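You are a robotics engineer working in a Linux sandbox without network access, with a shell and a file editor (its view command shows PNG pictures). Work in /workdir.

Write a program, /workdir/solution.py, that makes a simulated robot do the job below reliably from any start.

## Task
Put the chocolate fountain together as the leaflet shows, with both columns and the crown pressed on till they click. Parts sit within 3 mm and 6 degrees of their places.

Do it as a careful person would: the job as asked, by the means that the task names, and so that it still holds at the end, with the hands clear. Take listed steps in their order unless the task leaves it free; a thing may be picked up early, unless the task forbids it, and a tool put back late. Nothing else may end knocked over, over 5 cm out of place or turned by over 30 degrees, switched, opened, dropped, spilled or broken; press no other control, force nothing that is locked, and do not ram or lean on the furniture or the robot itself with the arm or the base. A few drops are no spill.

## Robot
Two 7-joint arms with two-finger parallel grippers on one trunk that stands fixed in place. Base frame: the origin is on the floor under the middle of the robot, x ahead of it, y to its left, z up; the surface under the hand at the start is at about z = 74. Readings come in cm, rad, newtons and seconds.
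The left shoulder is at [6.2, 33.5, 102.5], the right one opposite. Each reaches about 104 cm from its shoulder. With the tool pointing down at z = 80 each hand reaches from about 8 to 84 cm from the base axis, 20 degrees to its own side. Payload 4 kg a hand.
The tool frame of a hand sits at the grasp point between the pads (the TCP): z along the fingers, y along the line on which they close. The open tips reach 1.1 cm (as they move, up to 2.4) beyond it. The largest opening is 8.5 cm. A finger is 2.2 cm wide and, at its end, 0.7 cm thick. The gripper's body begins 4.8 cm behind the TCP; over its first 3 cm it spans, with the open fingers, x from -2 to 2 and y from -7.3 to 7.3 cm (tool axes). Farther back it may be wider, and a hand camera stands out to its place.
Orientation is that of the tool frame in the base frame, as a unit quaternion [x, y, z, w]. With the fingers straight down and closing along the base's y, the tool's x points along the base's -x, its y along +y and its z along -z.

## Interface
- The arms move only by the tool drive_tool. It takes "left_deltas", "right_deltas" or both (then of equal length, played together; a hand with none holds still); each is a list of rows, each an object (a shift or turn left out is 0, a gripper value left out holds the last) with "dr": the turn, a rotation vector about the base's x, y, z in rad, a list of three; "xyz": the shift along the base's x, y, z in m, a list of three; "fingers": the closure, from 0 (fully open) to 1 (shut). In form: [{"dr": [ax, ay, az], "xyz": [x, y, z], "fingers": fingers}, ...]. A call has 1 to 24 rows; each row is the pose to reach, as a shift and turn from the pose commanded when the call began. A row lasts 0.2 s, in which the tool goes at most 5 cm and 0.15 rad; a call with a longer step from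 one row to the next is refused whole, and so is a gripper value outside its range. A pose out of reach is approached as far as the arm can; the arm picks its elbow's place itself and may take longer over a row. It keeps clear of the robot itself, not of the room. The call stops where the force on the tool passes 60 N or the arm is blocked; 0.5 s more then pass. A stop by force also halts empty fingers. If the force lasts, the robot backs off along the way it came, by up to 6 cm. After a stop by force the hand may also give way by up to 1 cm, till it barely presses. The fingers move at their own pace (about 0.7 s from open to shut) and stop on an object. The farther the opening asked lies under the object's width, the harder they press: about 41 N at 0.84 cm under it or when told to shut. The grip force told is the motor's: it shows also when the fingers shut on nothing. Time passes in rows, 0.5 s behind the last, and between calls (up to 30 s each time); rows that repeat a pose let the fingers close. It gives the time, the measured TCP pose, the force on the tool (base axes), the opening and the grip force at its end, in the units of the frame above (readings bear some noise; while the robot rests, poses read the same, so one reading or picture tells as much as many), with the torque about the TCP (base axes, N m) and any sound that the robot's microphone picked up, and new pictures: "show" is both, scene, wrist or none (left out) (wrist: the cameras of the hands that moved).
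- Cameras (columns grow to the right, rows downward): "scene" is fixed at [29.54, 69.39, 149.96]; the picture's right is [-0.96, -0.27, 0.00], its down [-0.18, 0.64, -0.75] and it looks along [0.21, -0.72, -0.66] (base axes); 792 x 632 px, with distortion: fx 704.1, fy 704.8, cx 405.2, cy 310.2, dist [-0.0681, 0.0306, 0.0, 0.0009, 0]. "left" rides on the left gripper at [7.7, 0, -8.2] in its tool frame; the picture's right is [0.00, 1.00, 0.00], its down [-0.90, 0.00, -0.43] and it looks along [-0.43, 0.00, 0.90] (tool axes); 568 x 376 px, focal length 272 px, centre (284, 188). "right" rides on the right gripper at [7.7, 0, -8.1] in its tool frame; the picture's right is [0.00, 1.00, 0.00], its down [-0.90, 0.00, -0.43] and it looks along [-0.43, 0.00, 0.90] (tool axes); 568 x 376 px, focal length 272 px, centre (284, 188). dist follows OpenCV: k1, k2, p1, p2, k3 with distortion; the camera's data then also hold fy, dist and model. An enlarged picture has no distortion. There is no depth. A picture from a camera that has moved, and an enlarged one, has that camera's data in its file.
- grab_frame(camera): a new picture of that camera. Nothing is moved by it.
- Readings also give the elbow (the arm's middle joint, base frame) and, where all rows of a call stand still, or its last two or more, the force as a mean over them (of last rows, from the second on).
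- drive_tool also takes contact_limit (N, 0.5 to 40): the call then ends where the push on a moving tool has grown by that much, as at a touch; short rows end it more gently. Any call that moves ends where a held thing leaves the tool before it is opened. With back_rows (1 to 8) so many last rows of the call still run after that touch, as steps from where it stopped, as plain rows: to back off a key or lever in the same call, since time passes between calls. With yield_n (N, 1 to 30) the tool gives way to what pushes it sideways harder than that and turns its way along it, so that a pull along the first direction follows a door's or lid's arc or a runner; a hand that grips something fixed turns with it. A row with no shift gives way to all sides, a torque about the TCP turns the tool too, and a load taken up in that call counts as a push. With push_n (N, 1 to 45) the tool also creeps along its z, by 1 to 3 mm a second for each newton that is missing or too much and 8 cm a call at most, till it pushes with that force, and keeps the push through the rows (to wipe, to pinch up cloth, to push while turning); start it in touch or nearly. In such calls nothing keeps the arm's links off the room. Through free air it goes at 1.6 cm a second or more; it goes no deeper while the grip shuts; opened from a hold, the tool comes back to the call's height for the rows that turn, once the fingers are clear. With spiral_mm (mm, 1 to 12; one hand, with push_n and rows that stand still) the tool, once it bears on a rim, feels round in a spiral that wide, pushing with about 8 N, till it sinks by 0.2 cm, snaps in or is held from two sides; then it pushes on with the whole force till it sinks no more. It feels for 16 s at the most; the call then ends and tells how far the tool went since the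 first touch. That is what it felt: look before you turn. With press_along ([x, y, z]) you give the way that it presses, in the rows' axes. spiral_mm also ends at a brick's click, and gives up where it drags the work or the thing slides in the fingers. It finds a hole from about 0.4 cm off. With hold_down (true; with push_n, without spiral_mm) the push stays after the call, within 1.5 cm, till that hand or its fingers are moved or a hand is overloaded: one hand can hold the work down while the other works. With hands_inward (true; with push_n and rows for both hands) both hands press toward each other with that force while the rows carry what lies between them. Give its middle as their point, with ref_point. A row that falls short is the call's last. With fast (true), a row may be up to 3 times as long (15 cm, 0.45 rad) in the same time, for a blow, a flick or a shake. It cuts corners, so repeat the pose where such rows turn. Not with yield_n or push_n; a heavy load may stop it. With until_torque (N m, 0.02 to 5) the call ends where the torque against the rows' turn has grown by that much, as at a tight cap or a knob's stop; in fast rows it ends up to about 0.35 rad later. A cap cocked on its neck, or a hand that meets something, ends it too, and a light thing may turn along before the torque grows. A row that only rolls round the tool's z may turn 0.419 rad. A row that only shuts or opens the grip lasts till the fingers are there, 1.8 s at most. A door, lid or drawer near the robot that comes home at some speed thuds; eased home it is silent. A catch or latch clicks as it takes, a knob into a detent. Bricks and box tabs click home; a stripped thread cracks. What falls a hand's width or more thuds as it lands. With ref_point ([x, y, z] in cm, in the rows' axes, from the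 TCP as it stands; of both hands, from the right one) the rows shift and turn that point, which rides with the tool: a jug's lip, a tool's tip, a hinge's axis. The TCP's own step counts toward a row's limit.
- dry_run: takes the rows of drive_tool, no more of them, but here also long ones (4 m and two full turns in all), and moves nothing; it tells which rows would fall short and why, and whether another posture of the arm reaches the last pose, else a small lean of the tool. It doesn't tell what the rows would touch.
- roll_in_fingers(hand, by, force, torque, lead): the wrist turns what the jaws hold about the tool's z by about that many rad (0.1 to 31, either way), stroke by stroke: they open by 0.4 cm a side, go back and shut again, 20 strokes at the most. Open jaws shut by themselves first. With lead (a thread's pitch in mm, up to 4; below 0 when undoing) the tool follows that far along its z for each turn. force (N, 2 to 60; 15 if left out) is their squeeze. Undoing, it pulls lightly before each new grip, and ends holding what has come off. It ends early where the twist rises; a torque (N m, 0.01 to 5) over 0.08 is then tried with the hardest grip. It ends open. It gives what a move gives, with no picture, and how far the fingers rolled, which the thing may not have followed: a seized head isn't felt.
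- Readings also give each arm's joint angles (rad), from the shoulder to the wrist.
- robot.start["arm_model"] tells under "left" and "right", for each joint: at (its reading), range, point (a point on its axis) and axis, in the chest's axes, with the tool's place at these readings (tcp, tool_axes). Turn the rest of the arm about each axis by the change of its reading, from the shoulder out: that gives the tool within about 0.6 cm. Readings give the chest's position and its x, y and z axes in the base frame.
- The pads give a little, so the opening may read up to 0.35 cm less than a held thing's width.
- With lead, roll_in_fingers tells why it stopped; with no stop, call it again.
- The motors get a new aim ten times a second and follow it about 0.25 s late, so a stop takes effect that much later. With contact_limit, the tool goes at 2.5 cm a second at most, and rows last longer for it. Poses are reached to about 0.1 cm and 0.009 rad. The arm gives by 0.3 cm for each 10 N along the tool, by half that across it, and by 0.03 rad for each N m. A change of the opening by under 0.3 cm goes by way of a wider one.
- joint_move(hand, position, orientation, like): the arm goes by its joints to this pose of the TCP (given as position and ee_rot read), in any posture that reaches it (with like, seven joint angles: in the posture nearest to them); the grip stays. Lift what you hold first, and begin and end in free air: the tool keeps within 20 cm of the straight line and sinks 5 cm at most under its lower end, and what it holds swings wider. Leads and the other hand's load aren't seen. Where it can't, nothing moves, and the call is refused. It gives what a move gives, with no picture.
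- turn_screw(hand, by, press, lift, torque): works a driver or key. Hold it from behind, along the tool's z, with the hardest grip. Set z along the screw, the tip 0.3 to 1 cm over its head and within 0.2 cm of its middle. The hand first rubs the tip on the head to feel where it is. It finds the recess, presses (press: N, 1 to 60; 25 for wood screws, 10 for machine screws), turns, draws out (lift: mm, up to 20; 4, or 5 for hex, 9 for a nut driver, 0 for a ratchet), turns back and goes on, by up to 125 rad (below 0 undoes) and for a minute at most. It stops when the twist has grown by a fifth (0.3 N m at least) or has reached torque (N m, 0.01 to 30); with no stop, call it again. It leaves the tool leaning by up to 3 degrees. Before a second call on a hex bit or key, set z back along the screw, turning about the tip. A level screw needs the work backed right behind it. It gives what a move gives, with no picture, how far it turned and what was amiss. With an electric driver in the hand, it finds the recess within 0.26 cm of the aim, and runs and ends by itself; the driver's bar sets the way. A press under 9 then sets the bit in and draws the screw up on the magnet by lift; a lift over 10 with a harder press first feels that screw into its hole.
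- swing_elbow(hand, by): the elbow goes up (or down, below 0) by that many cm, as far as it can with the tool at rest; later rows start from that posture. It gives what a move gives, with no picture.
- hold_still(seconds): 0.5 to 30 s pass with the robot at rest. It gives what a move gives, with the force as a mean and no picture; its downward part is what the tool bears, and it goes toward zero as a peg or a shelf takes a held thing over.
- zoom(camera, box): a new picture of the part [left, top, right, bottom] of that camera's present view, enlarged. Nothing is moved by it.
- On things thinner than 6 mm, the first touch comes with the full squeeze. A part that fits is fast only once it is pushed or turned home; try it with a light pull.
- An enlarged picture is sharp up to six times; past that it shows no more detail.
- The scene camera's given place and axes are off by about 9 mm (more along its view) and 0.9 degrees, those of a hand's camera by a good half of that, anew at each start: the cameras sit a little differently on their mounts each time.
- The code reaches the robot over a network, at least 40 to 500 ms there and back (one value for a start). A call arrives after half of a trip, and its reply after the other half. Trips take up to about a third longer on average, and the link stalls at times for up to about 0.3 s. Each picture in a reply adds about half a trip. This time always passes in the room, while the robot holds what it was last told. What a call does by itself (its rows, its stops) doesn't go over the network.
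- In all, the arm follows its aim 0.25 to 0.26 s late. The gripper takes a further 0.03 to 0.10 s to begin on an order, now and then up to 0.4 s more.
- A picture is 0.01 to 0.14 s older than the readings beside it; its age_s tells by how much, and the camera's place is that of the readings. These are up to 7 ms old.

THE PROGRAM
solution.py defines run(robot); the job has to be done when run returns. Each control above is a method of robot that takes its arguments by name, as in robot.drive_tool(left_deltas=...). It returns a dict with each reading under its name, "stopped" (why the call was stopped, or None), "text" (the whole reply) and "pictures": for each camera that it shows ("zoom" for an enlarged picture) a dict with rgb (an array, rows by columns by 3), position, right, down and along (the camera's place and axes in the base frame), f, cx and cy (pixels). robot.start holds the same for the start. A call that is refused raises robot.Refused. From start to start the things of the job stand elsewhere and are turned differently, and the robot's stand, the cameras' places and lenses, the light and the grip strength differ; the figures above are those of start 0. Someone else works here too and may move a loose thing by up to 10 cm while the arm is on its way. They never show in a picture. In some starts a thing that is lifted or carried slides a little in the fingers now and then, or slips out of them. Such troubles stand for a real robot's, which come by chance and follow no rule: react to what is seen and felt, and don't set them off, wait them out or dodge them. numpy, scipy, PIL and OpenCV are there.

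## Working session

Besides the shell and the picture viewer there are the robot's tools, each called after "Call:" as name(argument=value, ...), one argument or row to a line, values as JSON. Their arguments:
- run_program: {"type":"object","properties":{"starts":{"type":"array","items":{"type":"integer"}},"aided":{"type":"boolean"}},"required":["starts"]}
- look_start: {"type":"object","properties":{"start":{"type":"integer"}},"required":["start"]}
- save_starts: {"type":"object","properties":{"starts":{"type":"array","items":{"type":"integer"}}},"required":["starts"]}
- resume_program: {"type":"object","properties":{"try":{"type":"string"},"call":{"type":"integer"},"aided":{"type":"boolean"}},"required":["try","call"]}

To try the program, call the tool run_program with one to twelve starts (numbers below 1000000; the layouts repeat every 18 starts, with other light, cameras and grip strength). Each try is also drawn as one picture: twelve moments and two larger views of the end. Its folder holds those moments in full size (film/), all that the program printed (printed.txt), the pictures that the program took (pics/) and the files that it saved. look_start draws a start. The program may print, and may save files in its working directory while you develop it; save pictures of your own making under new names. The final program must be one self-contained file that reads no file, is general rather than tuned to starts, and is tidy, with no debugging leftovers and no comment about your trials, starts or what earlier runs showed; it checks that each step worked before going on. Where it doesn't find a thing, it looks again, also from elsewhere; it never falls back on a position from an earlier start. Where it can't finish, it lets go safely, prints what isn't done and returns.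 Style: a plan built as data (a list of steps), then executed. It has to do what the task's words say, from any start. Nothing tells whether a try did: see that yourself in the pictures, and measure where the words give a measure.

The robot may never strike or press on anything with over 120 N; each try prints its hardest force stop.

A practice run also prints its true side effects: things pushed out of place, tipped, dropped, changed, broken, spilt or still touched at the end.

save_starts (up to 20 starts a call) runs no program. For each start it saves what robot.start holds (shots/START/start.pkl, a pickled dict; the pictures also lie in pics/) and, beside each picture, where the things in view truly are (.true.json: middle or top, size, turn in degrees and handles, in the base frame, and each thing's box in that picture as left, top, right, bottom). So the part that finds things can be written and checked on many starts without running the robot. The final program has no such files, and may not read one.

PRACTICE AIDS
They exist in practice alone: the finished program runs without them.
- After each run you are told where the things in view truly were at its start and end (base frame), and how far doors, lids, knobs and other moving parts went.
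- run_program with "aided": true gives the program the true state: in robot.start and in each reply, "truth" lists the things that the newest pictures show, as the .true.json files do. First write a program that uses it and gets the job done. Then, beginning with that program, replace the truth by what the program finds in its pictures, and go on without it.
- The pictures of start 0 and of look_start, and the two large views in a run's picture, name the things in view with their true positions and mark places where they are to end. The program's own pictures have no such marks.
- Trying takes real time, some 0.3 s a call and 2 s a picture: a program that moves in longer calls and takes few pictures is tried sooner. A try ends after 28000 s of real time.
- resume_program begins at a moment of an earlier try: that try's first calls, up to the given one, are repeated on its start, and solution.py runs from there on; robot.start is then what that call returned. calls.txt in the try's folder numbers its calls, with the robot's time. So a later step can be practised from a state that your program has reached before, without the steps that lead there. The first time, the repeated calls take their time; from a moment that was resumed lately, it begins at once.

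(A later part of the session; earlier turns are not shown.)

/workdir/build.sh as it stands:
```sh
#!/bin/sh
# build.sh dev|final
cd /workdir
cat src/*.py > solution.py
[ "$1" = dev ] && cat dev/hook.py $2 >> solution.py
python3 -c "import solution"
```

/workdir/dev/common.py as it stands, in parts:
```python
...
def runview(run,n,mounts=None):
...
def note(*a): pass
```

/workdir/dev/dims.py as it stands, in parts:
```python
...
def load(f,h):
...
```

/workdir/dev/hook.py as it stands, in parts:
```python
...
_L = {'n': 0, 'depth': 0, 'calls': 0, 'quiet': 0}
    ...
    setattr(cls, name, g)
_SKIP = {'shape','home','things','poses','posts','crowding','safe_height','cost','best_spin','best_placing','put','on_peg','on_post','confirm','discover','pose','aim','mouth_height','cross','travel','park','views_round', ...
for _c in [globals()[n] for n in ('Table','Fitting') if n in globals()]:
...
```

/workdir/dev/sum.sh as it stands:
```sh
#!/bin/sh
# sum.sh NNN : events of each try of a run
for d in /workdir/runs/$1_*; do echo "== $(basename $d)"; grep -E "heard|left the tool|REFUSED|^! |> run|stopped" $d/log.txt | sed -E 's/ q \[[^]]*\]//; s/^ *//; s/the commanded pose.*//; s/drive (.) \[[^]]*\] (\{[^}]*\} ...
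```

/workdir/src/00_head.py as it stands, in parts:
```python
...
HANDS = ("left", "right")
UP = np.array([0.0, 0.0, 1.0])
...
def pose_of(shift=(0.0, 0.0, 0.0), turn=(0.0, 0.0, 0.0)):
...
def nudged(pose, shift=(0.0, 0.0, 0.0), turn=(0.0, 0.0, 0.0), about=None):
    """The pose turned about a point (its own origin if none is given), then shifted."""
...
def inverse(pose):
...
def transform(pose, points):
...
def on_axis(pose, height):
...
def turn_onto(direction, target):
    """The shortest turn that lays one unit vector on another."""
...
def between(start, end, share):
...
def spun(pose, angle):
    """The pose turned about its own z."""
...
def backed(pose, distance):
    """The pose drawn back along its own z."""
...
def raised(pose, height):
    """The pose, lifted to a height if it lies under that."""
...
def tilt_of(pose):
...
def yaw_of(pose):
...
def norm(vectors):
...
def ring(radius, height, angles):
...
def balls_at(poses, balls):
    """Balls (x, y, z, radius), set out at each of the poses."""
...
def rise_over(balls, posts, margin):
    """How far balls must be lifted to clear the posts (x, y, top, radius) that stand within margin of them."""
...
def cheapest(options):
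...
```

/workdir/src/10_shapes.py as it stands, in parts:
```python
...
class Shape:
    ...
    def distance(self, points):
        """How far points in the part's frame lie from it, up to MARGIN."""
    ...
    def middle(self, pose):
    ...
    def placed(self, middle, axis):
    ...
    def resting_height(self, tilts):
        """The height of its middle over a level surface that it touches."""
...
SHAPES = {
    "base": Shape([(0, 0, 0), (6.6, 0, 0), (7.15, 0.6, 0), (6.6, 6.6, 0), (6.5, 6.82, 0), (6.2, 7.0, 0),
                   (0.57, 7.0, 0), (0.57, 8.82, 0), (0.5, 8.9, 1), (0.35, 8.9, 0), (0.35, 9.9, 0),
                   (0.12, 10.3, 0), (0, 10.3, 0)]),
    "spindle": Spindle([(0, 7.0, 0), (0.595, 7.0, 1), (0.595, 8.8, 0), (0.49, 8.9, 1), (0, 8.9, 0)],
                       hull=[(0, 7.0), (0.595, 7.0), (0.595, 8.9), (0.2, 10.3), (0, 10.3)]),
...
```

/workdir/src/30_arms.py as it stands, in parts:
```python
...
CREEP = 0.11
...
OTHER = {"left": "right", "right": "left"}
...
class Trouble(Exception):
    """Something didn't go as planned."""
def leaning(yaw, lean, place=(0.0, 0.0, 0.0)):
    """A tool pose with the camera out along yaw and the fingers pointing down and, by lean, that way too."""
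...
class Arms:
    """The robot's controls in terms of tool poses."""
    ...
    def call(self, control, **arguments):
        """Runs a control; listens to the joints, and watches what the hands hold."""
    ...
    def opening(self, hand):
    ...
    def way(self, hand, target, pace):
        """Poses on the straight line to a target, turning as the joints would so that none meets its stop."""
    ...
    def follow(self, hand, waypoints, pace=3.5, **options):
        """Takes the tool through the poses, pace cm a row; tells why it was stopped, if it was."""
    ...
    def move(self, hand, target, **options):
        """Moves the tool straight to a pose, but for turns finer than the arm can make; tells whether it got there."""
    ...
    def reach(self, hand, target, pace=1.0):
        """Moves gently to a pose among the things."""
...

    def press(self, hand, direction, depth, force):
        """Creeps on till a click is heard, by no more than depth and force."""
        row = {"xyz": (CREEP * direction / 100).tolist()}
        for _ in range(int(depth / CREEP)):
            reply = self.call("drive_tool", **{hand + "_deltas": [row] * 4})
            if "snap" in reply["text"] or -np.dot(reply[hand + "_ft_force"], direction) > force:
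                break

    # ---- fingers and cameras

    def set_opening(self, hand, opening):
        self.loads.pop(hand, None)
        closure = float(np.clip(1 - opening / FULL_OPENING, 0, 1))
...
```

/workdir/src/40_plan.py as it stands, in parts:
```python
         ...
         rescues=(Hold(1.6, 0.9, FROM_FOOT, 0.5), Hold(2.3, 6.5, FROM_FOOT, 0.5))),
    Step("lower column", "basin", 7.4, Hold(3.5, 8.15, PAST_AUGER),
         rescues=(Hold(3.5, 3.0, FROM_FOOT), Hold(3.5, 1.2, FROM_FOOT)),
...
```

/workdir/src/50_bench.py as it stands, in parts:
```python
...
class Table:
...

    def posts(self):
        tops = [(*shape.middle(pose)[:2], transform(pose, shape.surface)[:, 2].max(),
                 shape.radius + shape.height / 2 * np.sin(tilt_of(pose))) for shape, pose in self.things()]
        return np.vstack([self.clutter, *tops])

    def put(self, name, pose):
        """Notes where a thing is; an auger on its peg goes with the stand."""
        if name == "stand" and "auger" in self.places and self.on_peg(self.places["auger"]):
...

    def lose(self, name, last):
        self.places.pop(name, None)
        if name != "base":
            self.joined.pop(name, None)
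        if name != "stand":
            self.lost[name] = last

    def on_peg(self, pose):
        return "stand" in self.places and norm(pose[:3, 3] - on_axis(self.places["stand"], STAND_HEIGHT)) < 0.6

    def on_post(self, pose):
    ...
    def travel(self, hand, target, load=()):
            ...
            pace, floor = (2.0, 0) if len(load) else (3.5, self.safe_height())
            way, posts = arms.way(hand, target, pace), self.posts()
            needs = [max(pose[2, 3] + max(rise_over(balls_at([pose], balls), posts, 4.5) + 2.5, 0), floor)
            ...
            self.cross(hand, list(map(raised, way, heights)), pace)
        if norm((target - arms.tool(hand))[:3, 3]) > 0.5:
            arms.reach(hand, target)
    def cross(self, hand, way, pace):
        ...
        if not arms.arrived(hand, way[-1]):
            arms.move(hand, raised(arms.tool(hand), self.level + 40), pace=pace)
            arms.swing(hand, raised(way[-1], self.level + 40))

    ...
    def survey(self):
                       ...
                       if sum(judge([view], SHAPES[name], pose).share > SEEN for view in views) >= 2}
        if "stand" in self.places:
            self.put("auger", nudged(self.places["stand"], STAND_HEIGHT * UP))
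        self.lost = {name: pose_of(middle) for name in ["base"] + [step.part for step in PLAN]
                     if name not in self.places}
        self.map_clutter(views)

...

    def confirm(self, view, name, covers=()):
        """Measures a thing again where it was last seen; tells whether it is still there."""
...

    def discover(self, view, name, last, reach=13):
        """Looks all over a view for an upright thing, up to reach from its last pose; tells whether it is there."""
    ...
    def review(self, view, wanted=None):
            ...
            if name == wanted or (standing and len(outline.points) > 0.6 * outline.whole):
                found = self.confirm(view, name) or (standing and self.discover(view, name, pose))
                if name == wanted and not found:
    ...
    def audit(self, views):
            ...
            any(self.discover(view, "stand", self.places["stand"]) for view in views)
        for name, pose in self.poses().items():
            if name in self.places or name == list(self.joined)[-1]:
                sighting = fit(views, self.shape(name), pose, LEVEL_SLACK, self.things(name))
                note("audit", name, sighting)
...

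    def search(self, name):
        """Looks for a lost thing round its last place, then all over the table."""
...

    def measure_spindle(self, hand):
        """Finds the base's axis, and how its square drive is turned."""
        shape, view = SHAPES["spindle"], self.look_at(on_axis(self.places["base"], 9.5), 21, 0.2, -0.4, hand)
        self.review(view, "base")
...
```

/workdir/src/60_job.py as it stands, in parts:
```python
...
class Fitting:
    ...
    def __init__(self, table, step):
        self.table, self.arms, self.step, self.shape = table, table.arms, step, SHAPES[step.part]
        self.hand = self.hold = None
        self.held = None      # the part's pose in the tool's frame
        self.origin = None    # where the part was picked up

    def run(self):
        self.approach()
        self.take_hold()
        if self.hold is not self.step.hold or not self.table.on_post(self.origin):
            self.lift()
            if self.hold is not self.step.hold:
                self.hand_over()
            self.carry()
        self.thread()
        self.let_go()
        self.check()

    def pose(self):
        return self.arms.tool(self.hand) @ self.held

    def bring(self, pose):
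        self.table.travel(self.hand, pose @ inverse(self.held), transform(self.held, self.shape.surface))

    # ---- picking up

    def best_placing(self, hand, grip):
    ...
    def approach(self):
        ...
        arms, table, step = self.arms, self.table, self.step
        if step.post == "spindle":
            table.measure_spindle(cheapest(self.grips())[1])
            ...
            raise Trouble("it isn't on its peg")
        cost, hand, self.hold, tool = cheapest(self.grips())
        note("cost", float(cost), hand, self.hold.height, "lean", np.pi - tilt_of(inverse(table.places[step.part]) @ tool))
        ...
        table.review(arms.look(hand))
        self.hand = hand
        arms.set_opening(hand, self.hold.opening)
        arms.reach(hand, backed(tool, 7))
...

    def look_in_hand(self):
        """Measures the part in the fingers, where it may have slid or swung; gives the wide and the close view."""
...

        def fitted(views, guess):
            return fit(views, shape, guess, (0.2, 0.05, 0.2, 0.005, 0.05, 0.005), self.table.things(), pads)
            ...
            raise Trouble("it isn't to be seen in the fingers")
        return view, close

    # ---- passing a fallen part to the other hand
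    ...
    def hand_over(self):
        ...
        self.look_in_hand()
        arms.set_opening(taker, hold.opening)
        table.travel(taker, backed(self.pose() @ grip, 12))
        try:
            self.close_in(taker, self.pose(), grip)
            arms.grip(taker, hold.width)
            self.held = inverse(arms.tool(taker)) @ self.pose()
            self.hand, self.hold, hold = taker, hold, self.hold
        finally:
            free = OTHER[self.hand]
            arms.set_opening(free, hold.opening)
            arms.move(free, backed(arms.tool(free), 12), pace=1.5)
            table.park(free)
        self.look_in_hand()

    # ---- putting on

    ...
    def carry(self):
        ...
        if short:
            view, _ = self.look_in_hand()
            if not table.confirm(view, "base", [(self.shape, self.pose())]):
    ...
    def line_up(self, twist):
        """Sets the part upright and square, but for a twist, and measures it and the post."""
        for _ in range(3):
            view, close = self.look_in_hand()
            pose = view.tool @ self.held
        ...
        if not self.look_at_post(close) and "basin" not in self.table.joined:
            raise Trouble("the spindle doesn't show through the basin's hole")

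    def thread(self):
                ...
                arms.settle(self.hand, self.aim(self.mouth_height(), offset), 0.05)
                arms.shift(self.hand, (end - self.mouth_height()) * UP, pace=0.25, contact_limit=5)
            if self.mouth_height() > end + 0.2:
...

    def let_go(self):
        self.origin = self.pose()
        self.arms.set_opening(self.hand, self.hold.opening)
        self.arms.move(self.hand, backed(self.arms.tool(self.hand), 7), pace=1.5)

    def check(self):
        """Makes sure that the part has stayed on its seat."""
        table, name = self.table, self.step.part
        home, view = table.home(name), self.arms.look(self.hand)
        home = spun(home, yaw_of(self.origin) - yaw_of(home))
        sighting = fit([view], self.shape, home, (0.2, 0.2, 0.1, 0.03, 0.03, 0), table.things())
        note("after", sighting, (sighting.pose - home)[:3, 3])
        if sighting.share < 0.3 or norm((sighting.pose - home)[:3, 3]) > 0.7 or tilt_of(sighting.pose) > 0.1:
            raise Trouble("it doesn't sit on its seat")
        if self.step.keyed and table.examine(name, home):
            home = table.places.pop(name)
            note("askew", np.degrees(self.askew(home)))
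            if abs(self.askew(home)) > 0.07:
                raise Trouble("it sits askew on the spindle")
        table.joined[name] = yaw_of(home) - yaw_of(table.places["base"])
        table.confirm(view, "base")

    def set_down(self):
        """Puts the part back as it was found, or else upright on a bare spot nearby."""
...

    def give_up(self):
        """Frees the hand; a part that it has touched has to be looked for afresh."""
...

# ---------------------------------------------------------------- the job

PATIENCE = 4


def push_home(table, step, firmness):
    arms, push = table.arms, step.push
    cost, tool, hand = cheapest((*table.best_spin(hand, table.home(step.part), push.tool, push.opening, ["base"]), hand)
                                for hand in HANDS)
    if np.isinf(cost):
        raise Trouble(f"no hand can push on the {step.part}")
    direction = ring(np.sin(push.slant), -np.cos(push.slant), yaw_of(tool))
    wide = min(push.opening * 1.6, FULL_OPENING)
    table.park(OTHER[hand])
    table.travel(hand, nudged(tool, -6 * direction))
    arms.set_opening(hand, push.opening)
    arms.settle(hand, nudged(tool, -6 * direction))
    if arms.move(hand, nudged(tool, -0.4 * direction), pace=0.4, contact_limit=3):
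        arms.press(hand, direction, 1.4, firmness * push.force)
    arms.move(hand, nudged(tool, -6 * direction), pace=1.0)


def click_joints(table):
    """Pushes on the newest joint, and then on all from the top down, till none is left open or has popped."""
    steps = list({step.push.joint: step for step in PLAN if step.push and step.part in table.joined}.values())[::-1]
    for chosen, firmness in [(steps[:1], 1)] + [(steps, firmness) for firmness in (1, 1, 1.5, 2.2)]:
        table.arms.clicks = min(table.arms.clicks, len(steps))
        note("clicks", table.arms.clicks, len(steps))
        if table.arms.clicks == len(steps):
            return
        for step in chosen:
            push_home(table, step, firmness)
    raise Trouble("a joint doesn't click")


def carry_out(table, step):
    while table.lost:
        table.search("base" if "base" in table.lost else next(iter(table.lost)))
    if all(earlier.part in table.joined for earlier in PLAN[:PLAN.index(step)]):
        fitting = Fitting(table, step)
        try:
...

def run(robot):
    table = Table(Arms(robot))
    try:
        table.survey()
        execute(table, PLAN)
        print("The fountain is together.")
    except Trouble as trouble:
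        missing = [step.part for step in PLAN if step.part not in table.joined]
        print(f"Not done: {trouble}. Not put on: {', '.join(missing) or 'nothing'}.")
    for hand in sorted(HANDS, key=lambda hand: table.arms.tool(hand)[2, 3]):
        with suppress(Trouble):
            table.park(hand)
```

```bash
cd /workdir && cat > dev/ed.py <<'E'
def sub(f,a,b):
    f='/workdir/'+f; s=open(f).read(); assert s.count(a)==1,(f,s.count(a),a); open(f,'w').write(s.replace(a,b))
def span(f,a,b,new):
    f='/workdir/'+f; s=open(f).read(); assert s.count(a)==1,(f,s.count(a),a); i=s.index(a); j=s.index(b,i+1) if b else len(s); open(f,'w').write(s[:i]+new+s[j:])
E
python3 - <<'E'
exec(open('/workdir/dev/ed.py').read())
f='src/30_arms.py'
span(f,'    def press(','    # ---- fingers','''    def press(self, hand, direction, depth, force):
        """Creeps on till a sound is heard, by no more than depth; tells whether it came to bear with force instead."""
        row = {"xyz": (CREEP * direction / 100).tolist()}
        for _ in range(int(depth / CREEP)):
            reply = self.call("drive_tool", **{hand + "_deltas": [row] * 4})
            if "heard" in reply["text"]:
                break
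            if -np.dot(reply[hand + "_ft_force"], direction) > force:
                return True
        return False

''')
f='src/40_plan.py'
sub(f,'Hold(3.5, 8.15, PAST_AUGER),','Hold(3.5, 8.15, PAST_AUGER), catch=0.2,')
f='src/50_bench.py'
span(f,'    def posts(','    def put(','''    def posts(self):
        """Upright cylinders (x, y, top, radius) round the table itself, the clutter and the known things."""
        tops = [(*shape.middle(pose)[:2], transform(pose, shape.surface)[:, 2].max(),
                 shape.radius + shape.height / 2 * np.sin(tilt_of(pose))) for shape, pose in self.things()]
        return np.vstack([(0, 0, self.level, np.inf), self.clutter, *tops])

''')
span(f,'    def lose(','    def on_peg(','''    def lose(self, name, last):
        self.places.pop(name, None)
        if name != "base":
            self.joined.pop(name, None)
        self.lost[name] = last

    def join(self, name):
        self.joined[name] = yaw_of(self.places.pop(name)) - yaw_of(self.places["base"])

''')
span(f,'            way, posts = arms.way','        if norm((target - arms','''            way, posts = np.array(arms.way(hand, target, pace)), self.posts()
            needs = np.array([pose[2, 3] + rise_over(balls_at([pose], balls), posts, 4.5) + 2.5 for pose in way])
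            needs[[0, -1]] = np.maximum(needs, way[:, 2, 3].clip(floor))[[0, -1]]
            way[:, 2, 3] = np.minimum(np.maximum.accumulate(needs), np.maximum.accumulate(needs[::-1])[::-1])
            self.cross(hand, way, pace)
''')
sub(f,'''            arms.move(hand, raised(arms.tool(hand), self.level + 40), pace=pace)
            arms.swing(hand, raised(way[-1], self.level + 40))''','''            arms.move(hand, raised(arms.tool(hand), self.level + 37), pace=pace)
            arms.swing(hand, raised(way[-1], self.level + 37))''')
span(f,'        self.lost = {name: pose_of(middle)','        self.map_clutter','''        self.lost = {name: pose_of(middle) for name in (*RIMS, "auger") if name not in self.places}
''')
span(f,'    def confirm(','    def discover(','''    def confirm(self, view, name, covers=(), tolerance=0.0):
        """Tells whether a thing is still about where it was last seen, and follows it if that is over tolerance off."""
        shape, known, covers = self.shape(name), self.places[name], [*covers, *self.things(name)]
        sighting = fit([view], shape, snap([view], shape, known, 0.6, covers), LEVEL_SLACK, covers)
        note("confirm", name, sighting)
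        there, shift = sighting.share > SEEN - 0.05, (sighting.pose - known)[:3, 3] * (1, 1, 0)
        if there and norm(shift) > tolerance:
            self.put(name, nudged(known, shift))
        return there

''')
sub(f,'''                found = self.confirm(view, name) or (standing and self.discover(view, name, pose))''',
'''                found = (self.confirm(view, name, tolerance=0.35 * (name != wanted))
                         or (standing and self.discover(view, name, pose)))''')
span(f,'        if "stand" in self.places:\n            any(','                sighting = fit(views, self.shape','''        for name, pose in self.poses().items():
            if (name in self.places and name in RIMS) or name == list(self.joined)[-1]:
''')
span(f,'    def search(','    def measure_spindle','''    def search(self):
        """Looks for the first of the lost things round its last place, then all over the table."""
        name = next(name for name in SHAPES if name in self.lost)
        for centre in np.array([self.lost[name][:2, 3], (55, 0), (55, 30), (55, -30)]):
            views = list(self.views_round(np.array([*centre, self.level]), 42, WIDE_VIEWS))
            self.audit(views)
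            if name in ("base", "stand"):
                finds = (self.discover(view, name, self.lost[name], np.inf) for view in views)
            else:
                finds = (self.examine(name, guess) for guess in self.guesses(views, name, centre))
            if any(finds):
                return
        raise Trouble(f"the {name} is nowhere to be seen")

''')
f='src/60_job.py'
span(f,'    def run(self):','    def pose(self):','''    def run(self):
        try:
            self.approach()
            self.take_hold()
            if self.hold is not self.step.hold or not self.table.on_post(self.origin):
                self.lift()
                if self.hold is not self.step.hold:
                    self.hand_over()
                self.carry()
            self.thread()
        except Trouble:
            if self.hand in self.arms.loads:
                self.set_down()
            raise
        finally:
            self.let_go()
        self.check()

''')
span(f,'        if step.post == "spindle":','        cost, hand, self.hold','''        if step.post == "spindle" and norm((table.places[step.part] - table.places["base"])[:2, 3]) > 9:
            table.measure_spindle()
        if step.keyed and not table.examine(step.part, table.places[step.part]):
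            raise Trouble("it isn't where it was")
''')
sub('src/50_bench.py','def measure_spindle(self, hand):','def measure_spindle(self):')
sub('src/50_bench.py','21, 0.2, -0.4, hand)','21, 0.2, -0.4)')
span(f,'    def look_in_hand(self):','        def fitted','''    def look_at_mouth(self, view):
        step, pose = self.step, view.tool @ self.held
        ends = [on_axis(pose, step.mouth), on_axis(pose, min(self.shape.height, step.hold.height + 0.6))]
        return self.arms.look_closely(view, ends, step.hold.width / 2 + 0.8)

    def look_in_hand(self):
        """Measures the part in the fingers, where it may have slid or swung; gives the view."""
        step, shape, view = self.step, self.shape, self.arms.look(self.hand)
        pose, pads = view.tool @ self.held, view.tool @ self.hold.pads
        views = [self.look_at_mouth(view) if step.keyed and self.hold is step.hold else view]

''')
sub(f,'        return view, close\n','        return view\n')
sub(f,'view, _ = self.look_in_hand()','view = self.look_in_hand()')
sub(f,'view, close = self.look_in_hand()','view = self.look_in_hand()')
span(f,'        for _ in range(3):\n            view = self.look_in','            raise Trouble("the spindle doesn','''        for last in (False, False, True):
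            view = self.look_in_hand()
            pose = view.tool @ self.held
            righting, spin = turn_onto(pose[:3, 2], UP), twist - self.askew(pose)
            if last or (norm(righting) < 0.012 and abs(spin) < 0.025):
                break
            mouth = on_axis(pose, self.step.mouth)
            self.arms.move(self.hand, nudged(view.tool, turn=righting + spin * UP, about=mouth), contact_limit=6)
        if not self.look_at_post(self.look_at_mouth(view)) and "basin" not in self.table.joined:
''')
sub(f,'(end - self.mouth_height()) * UP','min(end - self.mouth_height(), 0) * UP')
span(f,'        arms.set_opening(taker, hold.opening)','    # ---- putting on','''        try:
            arms.set_opening(taker, hold.opening)
            table.travel(taker, backed(self.pose() @ grip, 12))
            self.close_in(taker, self.pose(), grip)
            arms.grip(taker, hold.width)
            self.hand, self.hold, self.held = taker, hold, inverse(arms.tool(taker)) @ self.pose()
        finally:
            self.withdraw(OTHER[self.hand], 12)
            table.park(OTHER[self.hand])
        self.look_in_hand()

''')
sub(f,'''    # ---- picking up
''','''    def withdraw(self, hand, distance):
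        self.arms.set_opening(hand, self.openings[hand])
        self.arms.move(hand, backed(self.arms.tool(hand), distance), pace=1.5)

    # ---- picking up
''')
sub(f,'''        self.hand = self.hold = None
''','''        self.hand = self.hold = None
        self.openings = {}    # with which each hand came to the part
''')
sub(f,'''        self.hand = hand
        arms.set''','''        self.hand, self.openings[hand] = hand, self.hold.opening
        arms.set''')
sub(f,'''        try:
            arms.set_opening(taker''','''        self.openings[taker] = hold.opening
        try:
            arms.set_opening(taker''')
span(f,'    def let_go(self):','    def set_down','''    def let_go(self):
        """Frees the hand; a part that it has touched counts as lost till it is seen again."""
        if self.origin is not None:
            self.table.lose(self.step.part, self.pose())
        if self.hand:
            self.withdraw(self.hand, 7)

    def check(self):
        """Makes sure that the part has stayed on its seat."""
        table, name = self.table, self.step.part
        home, view = table.home(name), self.arms.look(self.hand)
        home = spun(home, yaw_of(table.lost[name]) - yaw_of(home))
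        sighting = fit([view], self.shape, home, (0.2, 0.2, 0.1, 0.03, 0.03, 0), table.things())
        note("after", sighting, (sighting.pose - home)[:3, 3])
        if sighting.share < 0.3 or norm((sighting.pose - home)[:3, 3]) > 0.7 or tilt_of(sighting.pose) > 0.1:
            raise Trouble("it doesn't sit on its seat")
        table.put(name, home)
        if self.step.keyed and not (table.examine(name, home) and abs(self.askew(table.places[name])) < 0.07):
            raise Trouble("it doesn't sit square on the spindle")
        table.join(name)
        table.confirm(view, "base")

''')
span(f,'    def give_up(self):','def run(robot):','''
# ---------------------------------------------------------------- the job

PATIENCE = 4


def push_home(table, step, firmness):
    """Pushes on a part till something is heard; tells whether it bore the whole force in silence."""
    arms, push = table.arms, step.push
    cost, tool, hand = cheapest((*table.best_spin(hand, table.home(step.part), push.tool, push.opening, ["base"]), hand)
                                for hand in HANDS)
    if np.isinf(cost):
        raise Trouble(f"no hand can push on the {step.part}")
    direction = ring(np.sin(push.slant), -np.cos(push.slant), yaw_of(tool))
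    far, near = nudged(tool, -6 * direction), nudged(tool, -0.7 * direction)
    table.park(OTHER[hand])
    table.travel(hand, raised(far, table.safe_height()))
    arms.set_opening(hand, 1.6 * push.opening)
    try:
        arms.reach(hand, far)
        arms.reach(hand, near)
        arms.settle(hand, near)
        arms.set_opening(hand, push.opening)
        return arms.press(hand, direction, 1.4 + 0.3 * firmness, firmness * push.force)
    finally:
        arms.shift(hand, -direction, pace=0.5)
        arms.set_opening(hand, 1.6 * push.opening)
        arms.shift(hand, -6 * direction, pace=1.5)


def click_joints(table):
    """Pushes on the newest joint, then on all from the top down, till each has clicked and none has popped since.

    Two clicks at once sound as one, so joints that all bear the firmest push in silence are home too.
    """
    arms = table.arms
    steps = list({step.push.joint: step for step in PLAN if step.push and step.part in table.joined}.values())[::-1]
    if arms.clicks >= len(steps):
        return
    for chosen, firmness in [(steps[:1], 1)] + [(steps, firmness) for firmness in (1, 1, 1.5, 2)]:
        firm = all([push_home(table, step, firmness) for step in chosen])
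        note("clicks", arms.clicks, len(steps), firm)
        if arms.clicks >= len(steps) or (firm and firmness == 2):
            arms.clicks = len(steps)
            break
    table.audit([table.look_at(table.home(steps[0].part)[:3, 3], 30, 0.4, -0.4)])
    if arms.clicks < len(steps):
        raise Trouble("a joint doesn't click")


def execute(table, plan):
    """Works through the plan, taking a step again after trouble unless the same trouble keeps coming back."""
    troubles, done = Counter(), set()
    while pending := [step for step in plan if step.part not in done]:
        step = pending[0]
        try:
            if table.lost:
                table.search()
            elif step.part not in table.joined:
                Fitting(table, step).run()
            else:
                click_joints(table)
                done.add(step.part)
        except Trouble as trouble:
            report = f"{step.part}: {trouble}"
            print(report)
            troubles[report] += 1
            if troubles[report] == PATIENCE:
                return [step.part for step in pending]
        done &= table.joined.keys()
    return []


''')
span(f,'def run(robot):',None,'''def run(robot):
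    table, left_over = Table(Arms(robot)), [step.part for step in PLAN]
    try:
        table.survey()
        left_over = execute(table, PLAN)
    except Trouble as trouble:
        print(trouble)
    for hand in sorted(HANDS, key=lambda hand: table.arms.tool(hand)[2, 3]):
        with suppress(Trouble):
            table.park(hand)
    print(f"Not done: {', '.join(left_over)}." if left_over else "The fountain is together.")
''')
E
./build.sh dev
cat > dev/t9.py <<'E'
# offline feasibility of grips and handovers
exec(open('/workdir/dev/common.py').read())
import time
class R: start=pickle.load(open(sorted(glob.glob('/workdir/shots/*/start.pkl'))[0],'rb'))
def table_of(r):
    m=runview(r,13).mounts; views=[runview(r,n,m) for n in range(1,13)]; T={}
    for v in views: T.update(v.truth)
    t=Table(Arms(R)); t.places={k:pose_of([*x['centre'][:2],x['foot_top_z'][0]]) for k,x in T.items()}; t.map_clutter(views); return t
if __name__=='__main__':
  for r in sorted(glob.glob('/workdir/runs/023_*')):
    t=table_of(os.path.basename(r)); out=[]; t0=time.time()
    for st in PLAN:
        c,h,hold,tool=cheapest(Fitting(t,st).grips()); out.append(f"{c:.1f}{h[0]}{'' if hold is st.hold else 'H'}/{np.pi-tilt_of(tool):.2f}"); t.join(st.part)
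    print(r[-7:],*out,len(t.clutter),len(t.bare),round(time.time()-t0))
  a=t.arms; T=leaning(2.5,0.5,(60,10,90)); w=a.way('left',T,3); print(abs(w[-1]-T).max(),abs(w[0]-a.tool('left')).max(),abs(a.way('right',T,3)[-1]-T).max())
E
python3 dev/t9.py
```

```text
start10 0.3l/0.60 0.0l/0.25 0.9l/0.60 0.2r/0.60 0.4l/0.60 1.0r/0.60 0.8r/0.60 0.3r/0.60 544 2344 10
start12 0.1l/0.60 0.1l/0.25 0.4l/0.60 0.1r/0.60 0.0r/0.60 0.6r/0.60 0.3r/0.60 0.2r/0.60 446 2272 8
start14 0.4l/0.60 0.0l/0.25 0.8l/0.60 0.2r/0.60 1.0l/0.60 1.0r/0.60 0.3l/0.60 0.3r/0.60 509 2279 9
start15 0.6l/0.60 0.0l/0.25 0.2l/0.60 0.5r/0.60 1.1l/0.60 0.9r/0.60 0.8l/0.60 0.1r/0.60 491 2363 9
start16 0.2l/0.60 0.0l/0.25 0.5l/0.60 0.2l/0.60 0.8l/0.60 1.0r/0.60 0.1l/0.60 0.5r/0.60 443 2306 8
start17 0.3l/0.60 0.1r/0.25 0.3l/0.60 0.1r/0.60 0.3l/0.60 0.6r/0.60 0.7r/0.60 0.0r/0.60 493 2295 9
start23 0.1l/0.60 0.0l/0.25 0.1l/0.60 0.0r/0.60 0.0l/0.60 0.1r/0.60 0.3l/0.75 0.1r/0.60 269 2166 5
start27 0.5l/0.60 0.0l/0.25 0.3l/0.60 0.4r/0.60 1.5l/0.60 1.0r/0.60 1.3r/0.60 0.1r/0.60 471 2166 9
start29 0.1l/0.60 0.0l/0.25 0.4l/0.60 0.3l/0.60 0.9l/0.60 1.1r/0.60 0.2l/0.60 0.6r/0.60 425 2506 8
start31 0.7l/0.60 0.3l/0.25 1.4l/0.60 0.5r/0.60 0.9l/0.60 1.9r/0.52 1.1l/0.60 0.1r/0.60 477 2370 10
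4.440892098500626e-16 4.440892098500626e-16 7.771561172376096e-16
```

```bash
cd /workdir && cat > dev/t10.py <<'E'
__name__='x'
exec(open('/workdir/dev/t9.py').read())
dice=np.random.default_rng(1)
tabs=[table_of(os.path.basename(r)) for r in sorted(glob.glob('/workdir/runs/023_*'))]
import copy
cases=[(1,90),(2,90),(2,180),(4,94),(4,180),(7,76),(7,180)]
for k,tilt in cases:
    st=PLAN[k]; sh=SHAPES[st.part]; out=[]; t0=time.time()
    for n in range(14):
        t=copy.copy(tabs[n%10]); t.places=dict(t.places); t.joined={'base':0.}
        for e in PLAN[:k]: t.join(e.part)
        o=t.places.pop(st.part)
        while True:
            s=dice.random(); c=(s*o+(1-s)*t.places['base'])[:2,3]+dice.normal(0,8,2)
            p=sh.placed([*c,74+sh.resting_height(np.radians([tilt]))[0]],ring(np.sin(np.radians(tilt-.01)),np.cos(np.radians(tilt-.01)),dice.uniform(0,7)))
            S=transform(p,sh.surface)
            if norm(t.bare[:,:2]-c).min()<6 and min(a.distance(transform(inverse(b),S)).min() for a,b in t.things())>0.05: break
        t.places[st.part]=p; F=Fitting(t,st); c,h,hold,tool=cheapest(F.grips()); s=f'{c:.1f}'
        if np.isinf(c): s+=f"(gap{min(a.distance(transform(inverse(b),S)).min() for a,b in t.things()):.1f},r{norm((sh.middle(p)-t.places['base'][:3,3])[:2]):.0f})"
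        if np.isfinite(c) and hold is not st.hold:
            F.hand,F.hold,F.held=h,hold,inverse(tool)@p; del t.places[st.part]
            M=list(F.meetings(OTHER[h])); s+=f"H{hold.height}[g{len(list(F.free_grips(OTHER[h])))},m{len(M)}"+(f",{cheapest(M)[0]:.1f},z{cheapest(M)[1][2,3]-74:.0f}]" if M else "]")
        out.append(s)
    print(st.part,tilt,*out,round(time.time()-t0),flush=True)
E
python3 dev/t10.py
```

```text
auger 90 5.4H6.5[g32,m2657,-0.8,z11] 5.6H0.9[g32,m2390,-1.2,z14] inf(gap0.0,r12) inf(gap0.0,r10) 8.0H6.5[g5,m341,-0.7,z10] 5.2H0.9[g32,m2308,-0.9,z16] 5.3H6.5[g32,m932,-0.6,z17] inf(gap0.0,r13) inf(gap0.0,r8) 10.4H0.9[g32,m1874,-0.9,z20] inf(gap0.0,r9) inf(gap0.0,r19) 6.0H0.9[g32,m3309,-1.0,z18] inf(gap0.0,r17) 54
lower column 90 1.6 1.5 2.6 5.2H1.2[g30,m2257,-1.0,z9] 5.5H1.2[g32,m2298,-1.0,z16] 6.0H1.2[g32,m1449,-1.1,z14] 5.4H3.0[g32,m512,-0.6,z25] 5.1H3.0[g32,m2051,-0.7,z22] 2.2 5.1H1.2[g32,m1988,-0.7,z20] 1.3 inf(gap0.0,r13) 3.8 5.1H1.2[g32,m1991,-0.9,z20] 84
lower column 180 5.6H1.2[g32,m659,-1.0,z20] 5.6H1.2[g32,m505,-0.9,z26] 5.7H1.2[g32,m953,-1.1,z17] 5.6H1.2[g32,m773,-1.2,z19] 5.6H1.2[g32,m864,-1.1,z17] 5.6H1.2[g32,m721,-1.1,z20] 5.6H1.2[g32,m193,-0.7,z25] 5.8H1.2[g32,m894,-1.0,z19] 5.7H1.2[g32,m1569,-1.2,z15] 5.5H1.2[g32,m661,-1.1,z17] 5.7H3.0[g32,m551,-1.0,z21] 5.6H1.2[g32,m473,-0.9,z26] 5.7H3.0[g32,m708,-1.1,z23] 6.0H1.2[g32,m2317,-1.1,z13] 129
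upper column 94 2.6 6.6H0.9[g32,m1756,-0.8,z21] 5.4H3.4[g31,m1882,-0.9,z12] 5.4H0.9[g32,m2500,-0.9,z19] 5.7H0.9[g32,m1588,-0.8,z15] 5.8H0.9[g32,m1517,-1.1,z14] 5.7H0.9[g26,m509,-0.6,z15] 1.7 inf(gap0.0,r11) 2.8 2.0 inf(gap0.0,r12) 5.2H0.9[g32,m1937,-1.0,z13] 6.4H0.9[g25,m1828,-1.1,z11] 76
upper column 180 5.8H0.9[g32,m2273,-0.9,z17] 5.6H0.9[g32,m511,-0.8,z26] 5.7H0.9[g32,m675,-1.0,z25] 5.7H0.9[g32,m662,-1.0,z20] 5.6H0.9[g32,m895,-1.0,z17] 5.6H0.9[g32,m746,-1.0,z20] 5.6H0.9[g32,m195,-0.7,z25] 6.0H0.9[g32,m958,-1.1,z20] 5.7H0.9[g32,m761,-1.0,z17] 5.7H0.9[g32,m536,-1.0,z22] 5.7H0.9[g32,m869,-1.1,z17] 5.6H0.9[g32,m423,-0.6,z30] 5.7H0.9[g32,m671,-1.0,z25] 5.7H0.9[g32,m684,-1.0,z20] 121
crown 76 0.7 5.0H0.3[g24,m852,-0.9,z11] 0.4 0.9 5.0H0.3[g26,m1248,-1.0,z10] 5.1H0.3[g24,m1144,-0.6,z22] 1.8 5.3H0.3[g24,m1564,-1.0,z10] 5.0H0.3[g24,m984,-0.8,z14] 4.3 1.0 5.2 1.0 0.3 42
Still running in the background as job /tmp/bash_jobs.1000/a817caf03990 (pid 4906).
```

Call:
run_program(
  starts=[23,10],
  aided=true,
)

```text
start 23: the program ran to its end; ended at 1018 s after 615 calls; force stops 0; side effects: none; picture: runs/029_start23/film.png
truly, at the start (base frame, cm): fountain base middle [65.7, -1.2, 79.1], turned 107.0 degrees; fountain basin middle [81.5, 28.1, 76.0], turned -93.0 degrees; fountain auger middle [65.1, 26.5, 82.7], turned -80.0 degrees; large fountain tier middle [84.9, -14.4, 75.6], turned -95.0 degrees; middle fountain tier middle [67.3, -19.1, 76.0], turned -87.0 degrees; small fountain tier middle [84.5, 3.8, 75.2], turned -129.0 degrees; lower fountain column middle [59.5, 35.3, 78.7], turned 94.0 degrees; upper fountain column middle [74.5, 47.5, 77.9], turned 55.0 degrees; fountain crown middle [70.6, -34.0, 75.3], turned 62.0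 degrees; peg stand middle [65.1, 26.5, 75.4], turned -80.0 degrees
truly, at the end (base frame, cm): fountain base middle [65.7, -1.2, 79.1], turned 107.0 degrees; fountain basin middle [65.5, -1.3, 83.0], turned -69.0 degrees; fountain auger middle [65.4, -1.3, 90.2], turned -70.0 degrees; large fountain tier middle [65.6, -1.4, 86.8], turned -93.0 degrees; middle fountain tier middle [65.5, -1.4, 92.0], turned -114.0 degrees; small fountain tier middle [65.5, -1.4, 94.4], turned -85.0 degrees; lower fountain column middle [65.5, -1.3, 86.2], turned 113.0 degrees; upper fountain column middle [65.5, -1.3, 93.3], turned 53.0 degrees; fountain crown middle [65.5, -1.3, 97.3], turned 163.0 degrees; wafer roll middle [68.7, 64.5, 76.3], turned -90.0 degrees; toadstool biscuit middle [73.7, 64.5, 77.9], turned -90.0 degrees
crown: it slipped out of the fingers
The fountain is together.

start 10: the program ran to its end; ended at 858 s after 516 calls; force stops 0; side effects: none; picture: runs/029_start10/film.png
truly, at the start (base frame, cm): fountain base middle [58.2, -1.7, 79.1], turned -177.0 degrees; fountain basin middle [60.7, 18.0, 76.0], turned -98.0 degrees; fountain auger middle [44.6, 3.6, 82.7], turned -95.0 degrees; large fountain tier middle [63.7, -21.5, 75.6], turned -93.0 degrees; middle fountain tier middle [45.0, -37.1, 76.0], turned -104.0 degrees; small fountain tier middle [45.9, -21.6, 75.2], turned -56.0 degrees; lower fountain column middle [41.4, 27.9, 78.7], turned 47.0 degrees; upper fountain column middle [53.3, 34.9, 77.9], turned 146.0 degrees; fountain crown middle [60.2, -40.0, 75.3], turned 78.0 degrees; peg stand middle [44.6, 3.6, 75.4], turned -95.0 degrees; fountain leaflet middle [82.2, -2.2, 87.3], turned -90.0 degrees
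truly, at the end (base frame, cm): fountain base middle [58.2, -1.7, 79.1], turned -177.0 degrees; fountain basin middle [58.2, -1.9, 83.0], turned -123.0 degrees; fountain auger middle [58.2, -1.9, 90.2], turned -89.0 degrees; large fountain tier middle [58.3, -2.0, 86.8], turned -137.0 degrees; middle fountain tier middle [58.3, -1.9, 92.0], turned -158.0 degrees; small fountain tier middle [58.3, -2.0, 94.4], turned 15.0 degrees; lower fountain column middle [58.2, -1.9, 86.2], turned -29.0 degrees; upper fountain column middle [58.2, -1.9, 93.3], turned 171.0 degrees; fountain crown middle [58.2, -1.9, 97.3], turned 61.0 degrees; toadstool biscuit middle [53.7, 54.5, 77.9], turned -90.0 degrees; short fir biscuit middle [58.7, 54.5, 78.7], turned -90.0 degrees; pointed fir biscuit middle [63.7, 54.5, 79.5], turned -90.0 degrees; wafer roll middle [48.7, 54.5, 76.3], turned -90.0 degrees; short biscuit rack middle [56.2, 54.5, 75.0], turned -90.0 degrees; toadstool lock pin middle [54.8, -77.1, 77.0], turned -90.0 degrees; pin block middle [54.8, -77.1, 75.7], turned -90.0 degrees
The fountain is together.
```

```bash
cd /workdir; tail -1 /tmp/bash_jobs.1000/a817caf03990/stdout; dev/sum.sh 029; grep -hE "examine|guesses|clicks|after|spindle <|cost|audit" runs/029_start23/log.txt | sed 's/^ *//' | cut -c1-200; grep -c joint runs/029_*/log.txt; grep -h confirm runs/029_*/log.txt | awk '{split($NF,a,"="); if (a[2]+0<0.56) print}' | sed 's/^ *//' | cut -c1-90
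```

```text
crown 180 5.7H0.3[g32,m457,-0.6,z29] 5.6H0.3[g29,m401,-0.5,z30] 5.6H0.3[g29,m692,-0.9,z20] 5.6H0.3[g29,m803,-0.8,z20] 5.5H0.3[g30,m1116,-0.9,z14] 16.6H0.3[g26,m1230,-1.1,z13] 5.7H0.3[g29,m95,-0.1,z27] 5.8H0.3[g28,m856,-0.9,z11] 5.6H0.3[g29,m491,-0.6,z21] 6.2H0.3[g30,m635,-0.7,z25] 5.7H0.3[g32,m463,-0.6,z29] 5.7H0.3[g26,m363,-0.4,z30] 5.9H0.3[g28,m688,-0.9,z20] 5.7H0.3[g28,m767,-0.8,z20] 94
== 029_start10
bas aug low (snap#185) lar upp 
   #275 r [58.15 -2.01 99.82] F [-0.8  0.   2.7] w 2.320 g 0 | heard: snap, pop
(snap#315) mid sma cro 
   #425 r [57.75 -2.31 99.49] F [0.6 1.1 0.7] w 5.520 g 33 | heard: pop
(snap#442) (snap#505) 
== 029_start23
bas aug low (snap#186) lar upp (snap#278) mid sma 
   #350 l [64.68 -1.2  97.64] F [ 0.2 -0.8  0.6] w 4.160 g 40 | heard: pop | r14 TOUCH

   #389 r [65.54 -1.24 96.35] F [ 0.4 -0.7 -0.6] w 6.220 g 0 | r3 the held thing left the tool; 

   #415 r [65.62 -1.27 96.26] F [-0.6  0.1 -0.8] w 6.240 g 0 | r3 the held thing left the tool; 
(snap#439) cro 
   REFUSED drive_tool Trouble('it slipped out of the fingers')

   ! run Trouble('it slipped out of the fingers')
cro 
   #522 r [65.07 -1.43 99.6 ] F [-0.6  0.6  0. ] w 5.550 g 41 | heard: pop
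(snap#540) (snap#603) 
spindle <[65.58 -1.28 74.01]y17.7t0.0 361/437=0.81>
cost 0.073 left 2.030 lean 0.600
after <[65.56 -1.34 81.02]y23.5t0.4 432/440=0.96> [ 0.02 -0.09  0.  ]
spindle <[65.59 -1.27 74.02]y18.0t0.0 313/396=0.77>
> examine auger [65.21 26.42 75.42]y0.0t0.0
examine <[65.25 26.45 75.4 ]y-84.2t0.3 207/316=0.64> <[65.22 26.5  75.43]y-83.0t0.1 1028/1334=0.77>
examine <[65.25 26.51 75.36]y-80.4t0.2 473/515=0.90>
< examine True
cost 0.034 left 14.030 lean 0.250
after <[65.5  -1.27 82.89]y-72.2t0.3 71/119=0.56> [-0.07  0.04 -0.03]
> examine auger [65.57 -1.31 82.92]y-72.2t0.0
examine <[65.55 -1.29 83.05]y-74.1t0.3 212/315=0.66> <[65.52 -1.28 83.03]y-71.6t0.1 1120/1351=0.82>
examine <[65.52 -1.28 83.04]y-72.8t0.1 461/516=0.88>
< examine True
cost 0.131 left 8.150 lean 0.600
after <[65.7  -1.38 81.42]y17.8t0.6 105/162=0.62> [ 0.11 -0.01  0.  ]
clicks 1 1 False
audit base <[65.64 -1.31 74.06]y18.0t0.0 560/667=0.83>
audit middle tier <[ 67.48 -19.13  74.02]y0.0t0.0 189/227=0.80>
audit large tier <[ 85.08 -14.36  74.02]y0.0t0.0 157/176=0.85>
audit small tier <[84.67  3.84 74.02]y0.0t0.0 69/93=0.68>
audit stand <[65.21 26.44 74.02]y0.0t0.0 77/77=0.91>
audit crown <[ 70.77 -34.06  74.02]y0.0t0.0 105/149=0.67>
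audit upper column <[74.6  47.48 74.02]y0.0t0.0 54/65=0.74>
audit lower column <[65.67 -1.29 81.42]y17.8t0.0 167/194=0.83>
cost 0.014 right 3.420 lean 0.600
after <[65.63 -1.37 85.29]y1.6t0.3 206/216=0.92> [-0.01 -0.06  0.07]
cost 0.048 left 6.450 lean 0.600
after <[65.59 -1.39 89.39]y-4.0t0.2 178/205=0.84> [-0.01 -0.05  0.02]
clicks 2 2 False
audit base <[65.65 -1.33 74.03]y18.0t0.0 450/530=0.84>
audit middle tier <[ 67.51 -19.14  74.02]y0.0t0.0 139/161=0.82>
audit small tier <[84.61  3.83 74.02]y0.0t0.0 95/129=0.69>
audit stand <[65.22 26.42 74.02]y0.0t0.0 64/65=0.88>
audit crown <[ 70.79 -34.07  74.02]y0.0t0.0 92/128=0.68>
audit upper column <[65.67 -1.31 89.37]y-4.0t0.0 170/182=0.89>
cost 0.101 right 3.470 lean 0.600
after <[65.65 -1.34 90.13]y-26.8t0.4 286/348=0.80> [ 0.02 -0.05  0.11]
cost 0.323 left 2.890 lean 0.750
after <[65.58 -1.37 93.11]y46.6t0.7 248/293=0.82> [ 0.03 -0.09 -0.  ]
clicks 1 2 True
clicks 2 2 False
audit base <[65.62 -1.34 74.03]y18.0t0.0 396/446=0.87>
audit stand <[65.2  26.43 74.02]y0.0t0.0 58/60=0.85>
audit crown <[ 70.76 -34.06  74.02]y0.0t0.0 75/112=0.62>
audit small tier <[65.61 -1.34 93.12]y46.6t0.0 161/198=0.78>
cost 0.069 right 2.550 lean 0.600
audit base <[65.59 -1.35 74.06]y18.0t0.0 1322/1602=0.82>
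audit stand <[65.18 26.42 74.02]y0.0t0.0 96/96=0.92>
audit small tier <[65.6  -1.35 93.15]y46.6t0.0 491/658=0.74>
guesses (<[ 67.3  -22.48  74.17]y0.0t1.2 357/429=0.82>,<[ 67.3  -22.48  74.17]y0.0t1.2 357/429=0.82>,<[ 67.3  -22.48  74.17]y-0.0t1.2 356/429=0.81>,<[ 67.3  -22.47  74.19]y0.1t1.0 354/430=0.81>)
> examine crown [ 67.3  -22.48  74.17]y0.0t1.2
examine <[ 67.27 -22.45  74.16]y2.1t0.5 381/455=0.82> <[ 67.27 -22.48  74.19]y3.1t0.2 1032/1686=0.61>
examine <[ 67.34 -22.5   74.06]y3.1t0.1 499/580=0.85>
< examine True
cost 0.076 right 2.550 lean 0.600
after <[65.65 -1.21 96.1 ]y46.5t1.1 190/232=0.79> [0.02 0.1  0.08]
clicks 2 3 False
clicks 3 3 False
audit base <[65.61 -1.38 74.02]y18.0t0.0 313/352=0.87>
audit stand <[65.2  26.42 74.02]y0.0t0.0 54/56=0.84>
audit crown <[65.66 -1.32 96.02]y46.5t0.0 126/162=0.74>
runs/029_start10/log.txt:2
runs/029_start23/log.txt:2
confirm auger <[65.26 26.44 75.36]y-80.4t0.2 76/129=0.55>
```

```bash
cd /workdir && awk '/> run auger/,/> run lower/' runs/029_start23/log.txt | sed -n '/> thread/,$p' | sed 's/^ *//; s/ q \[.*\]//' | cut -c1-140 | head -42; python3 - <<'E'
exec(open('/workdir/dev/common.py').read())
for r in ('029_start23','029_start10'):
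  last=None
  for n in range(20,75):
    t=pickle.load(open(f'/workdir/runs/{r}/v{n}.pkl','rb'))[5]
    a=[(x['yaw'],x['tilt'],x['foot_top_z']) for x in t if x['name']=='fountain auger']
    if a and a!=last: print(n,a); last=a
E
grep -h "examine <" runs/029_start10/log.txt
```

```text
> thread
> line_up 0
#113 grab v38
> look_at_mouth v38
#114 zoom v39
< look_at_mouth v39
in hand <[65.5  -1.18 85.72]y-72.2t0.3 489/641=0.75> moved [-0.06 -0.07  0.09] [0.02 0.11 0.03]
> look_at_mouth v38
#115 zoom v40
< look_at_mouth v40
post <[65.57 -1.31 74.02]y18.0t0.0 43/60=0.63>
#116 drive l [ 0.06 -0.1   0.  ] {contact_limit:10} -> [ 65.14  -1.29 101.34]y-14.6t165.4 F [ 0.2 -0.5 -0.2] w 0.900 g 42
#117 drive l [ 0.    0.01 -1.16] {contact_limit:4} -> [ 65.16  -1.22 100.22]y-14.6t165.4 F [0.1 1.4 0.4] w 0.900 g 41
#118 drive l [-0.02 -0.05  0.  ] {contact_limit:10} -> [ 65.14  -1.24 100.2 ]y-14.6t165.4 F [-0.6  0.9  0.1] w 0.900 g 42
#119 drive l [ 0.    0.   -1.72] {contact_limit:5} -> [65.08 -1.24 98.36]y-14.6t165.4 F [ 0.6 -0.9 -0.1] w 0.900 g 42
above end -0.121 True
> let_go
> lose auger [65.51 -1.27 82.8 ]y-72.2t0.3
> withdraw left 7
#120 drive l []  -> [65.08 -1.26 98.39]y-14.2t165.5 F [-0.4  0.   0.3] w 2.780 g 0
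#121 drive l [-1.7   0.41  6.78]  -> [ 63.27  -0.84 105.22]y-14.2t165.4 F [ 0.1  0.5 -0.3] w 2.780 g 0
> check
#122 grab v41
after <[65.5  -1.27 82.89]y-72.2t0.3 71/119=0.56> [-0.07  0.04 -0.03]
> examine auger [65.57 -1.31 82.92]y-72.2t0.0
#123 drive l [-11.17  51.23   0.  ]  -> [ 52.17  50.17 105.22]y21.7t149.1 F [-1.3 -0.1 -0.2] w 2.780 g 0
#124 drive l [-2.1   9.61 10.8 ]  -> [ 50.01  59.91 116.01]y28.5t146.0 F [-0.4 -0.9 -0.8] w 2.780 g 0
#125 drive r [ 6.9  33.39 -8.2 ]  -> [ 56.69 -26.61 107.77]y37.0t142.4 F [ 0.5  0.4 -0.1] w 8.490 g 0
#126 drive r [ 2.76 13.36  0.  ]  -> [ 59.62 -13.23 107.68]y62.8t134.4 F [-0.5  0.7  0.7] w 8.490 g 0
#127 grab v42
#128 zoom v43
#129 drive r [ 1.65 10.28  2.12]  -> [ 61.31  -3.02 109.88]y19.2t160.5 F [ 0.3 -0.2 -1.1] w 8.490 g 0
#130 drive r [0.05 0.33 2.12]  -> [ 61.34  -2.57 111.84]y17.5t159.7 F [-0.9  0.6 -1.3] w 8.490 g 0
#131 grab v44
#132 zoom v45
#133 drive r [-10.22   5.73  -5.44]  -> [ 51.06   3.06 106.66]y-17.9t128.6 F [-0.4  1.1  0.7] w 8.490 g 0
#134 grab v46
#135 zoom v47
examine <[65.55 -1.29 83.05]y-74.1t0.3 212/315=0.66> <[65.52 -1.28 83.03]y-71.6t0.1 1120/1351=0.82>
examine <[65.52 -1.28 83.04]y-72.8t0.1 461/516=0.88>
< examine True
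> join auger
20 [(-80.0, 0, [75.4, 90.0])]
33 [(-80.0, 0, [78.0, 92.6])]
35 [(-71.0, 0, [87.7, 102.3])]
36 [(-71.0, 0, [87.7, 102.4])]
38 [(-71.0, 0, [85.9, 100.5])]
39 [(-71.0, 0, [85.8, 100.4])]
41 [(-70.0, 0, [82.9, 97.5])]
20 [(-95.0, 0, [75.4, 90.0])]
33 [(-95.0, 0, [78.0, 92.6])]
35 [(-86.0, 0, [87.5, 102.1])]
38 [(-86.0, 0, [85.9, 100.5])]
41 [(-89.0, 0, [82.9, 97.5])]
      examine <[44.61  3.57 75.47]y-88.1t0.1 246/330=0.73> <[44.62  3.59 75.45]y-96.3t0.1 1246/1358=0.91>
      examine <[44.62  3.59 75.45]y-96.3t0.1 1246/1358=0.91>
      examine <[58.24 -1.97 82.93]y-84.2t0.1 235/330=0.70> <[58.24 -1.98 82.9 ]y-88.4t0.1 1128/1354=0.83>
      examine <[58.22 -1.97 82.94]y-90.6t0.1 469/520=0.89>
```

```bash
cd /workdir && cat > dev/drop.py <<'E'

# ---- dev only: lets parts go on the way, to exercise the recovery
_DROPS = {'auger', 'lower column', 'upper column', 'crown'}
_D = {'armed': False, 'dice': None}
_carry, _cross = Fitting.carry, Table.cross
def _carry2(self):
    if _D['dice'] is None: _D['dice'] = np.random.default_rng(int(self.table.level * 1e5))
    _D['armed'] = self.step.part in _DROPS and self.step.part; _DROPS.discard(self.step.part)
    return _carry(self)
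def _cross2(self, hand, way, pace):
    if not _D['armed']: return _cross(self, hand, way, pace)
    part, _D['armed'] = _D['armed'], False; d = _D['dice']; a = self.arms
    path = [a.tool(hand)]
    for w in way:
        n = int(norm((w - path[-1])[:3, 3]) / 1.5) + 1; l = path[-1]; path += [between(l, w, (i + 1) / n) for i in range(n)]
    k = d.integers(3, len(path))
    a.follow(hand, path[1:k + 1], 2.0)
    a.move(hand, nudged(a.tool(hand), UP, turn=ring(0.6 if part == 'crown' else 0.25, 0.0, d.uniform(0, 7))))
    note('DROP', part, a.tool(hand))
    a.set_opening(hand, a.opening(hand) + 1.5); a.call('hold_still', seconds=2)
    raise Trouble('dev drop')
Fitting.carry, Table.cross = _carry2, _cross2
_search = Table.search
def _search2(self):
    name = next(n for n in SHAPES if n in self.lost)
    try: return _search(self)
    except Trouble as t:
        if 'nowhere' in str(t): globals()['PATIENCE'] = 1
        raise
    finally:
        note('TRUE', name, *[(x['centre'], x['tilt'], x['yaw']) for x in _L.get('truth', []) if all(w in x['name'] for w in name.split()) and 'fountain' in x['name']], 'FOUND', *([SHAPES[name].middle(self.places[name]), self.places[name]] if name in self.places else []))
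Table.search = _search2
E
python3 - <<'E'
exec(open('/workdir/dev/ed.py').read())
sub('dev/hook.py',"'audit'}","'audit','look_at_mouth','lose','withdraw','join','review'}")
E
./build.sh dev dev/drop.py; sed -i 's/|^! |/|^! |DROP|TRUE|meeting|/' dev/sum.sh
```

```text
(no output)
```

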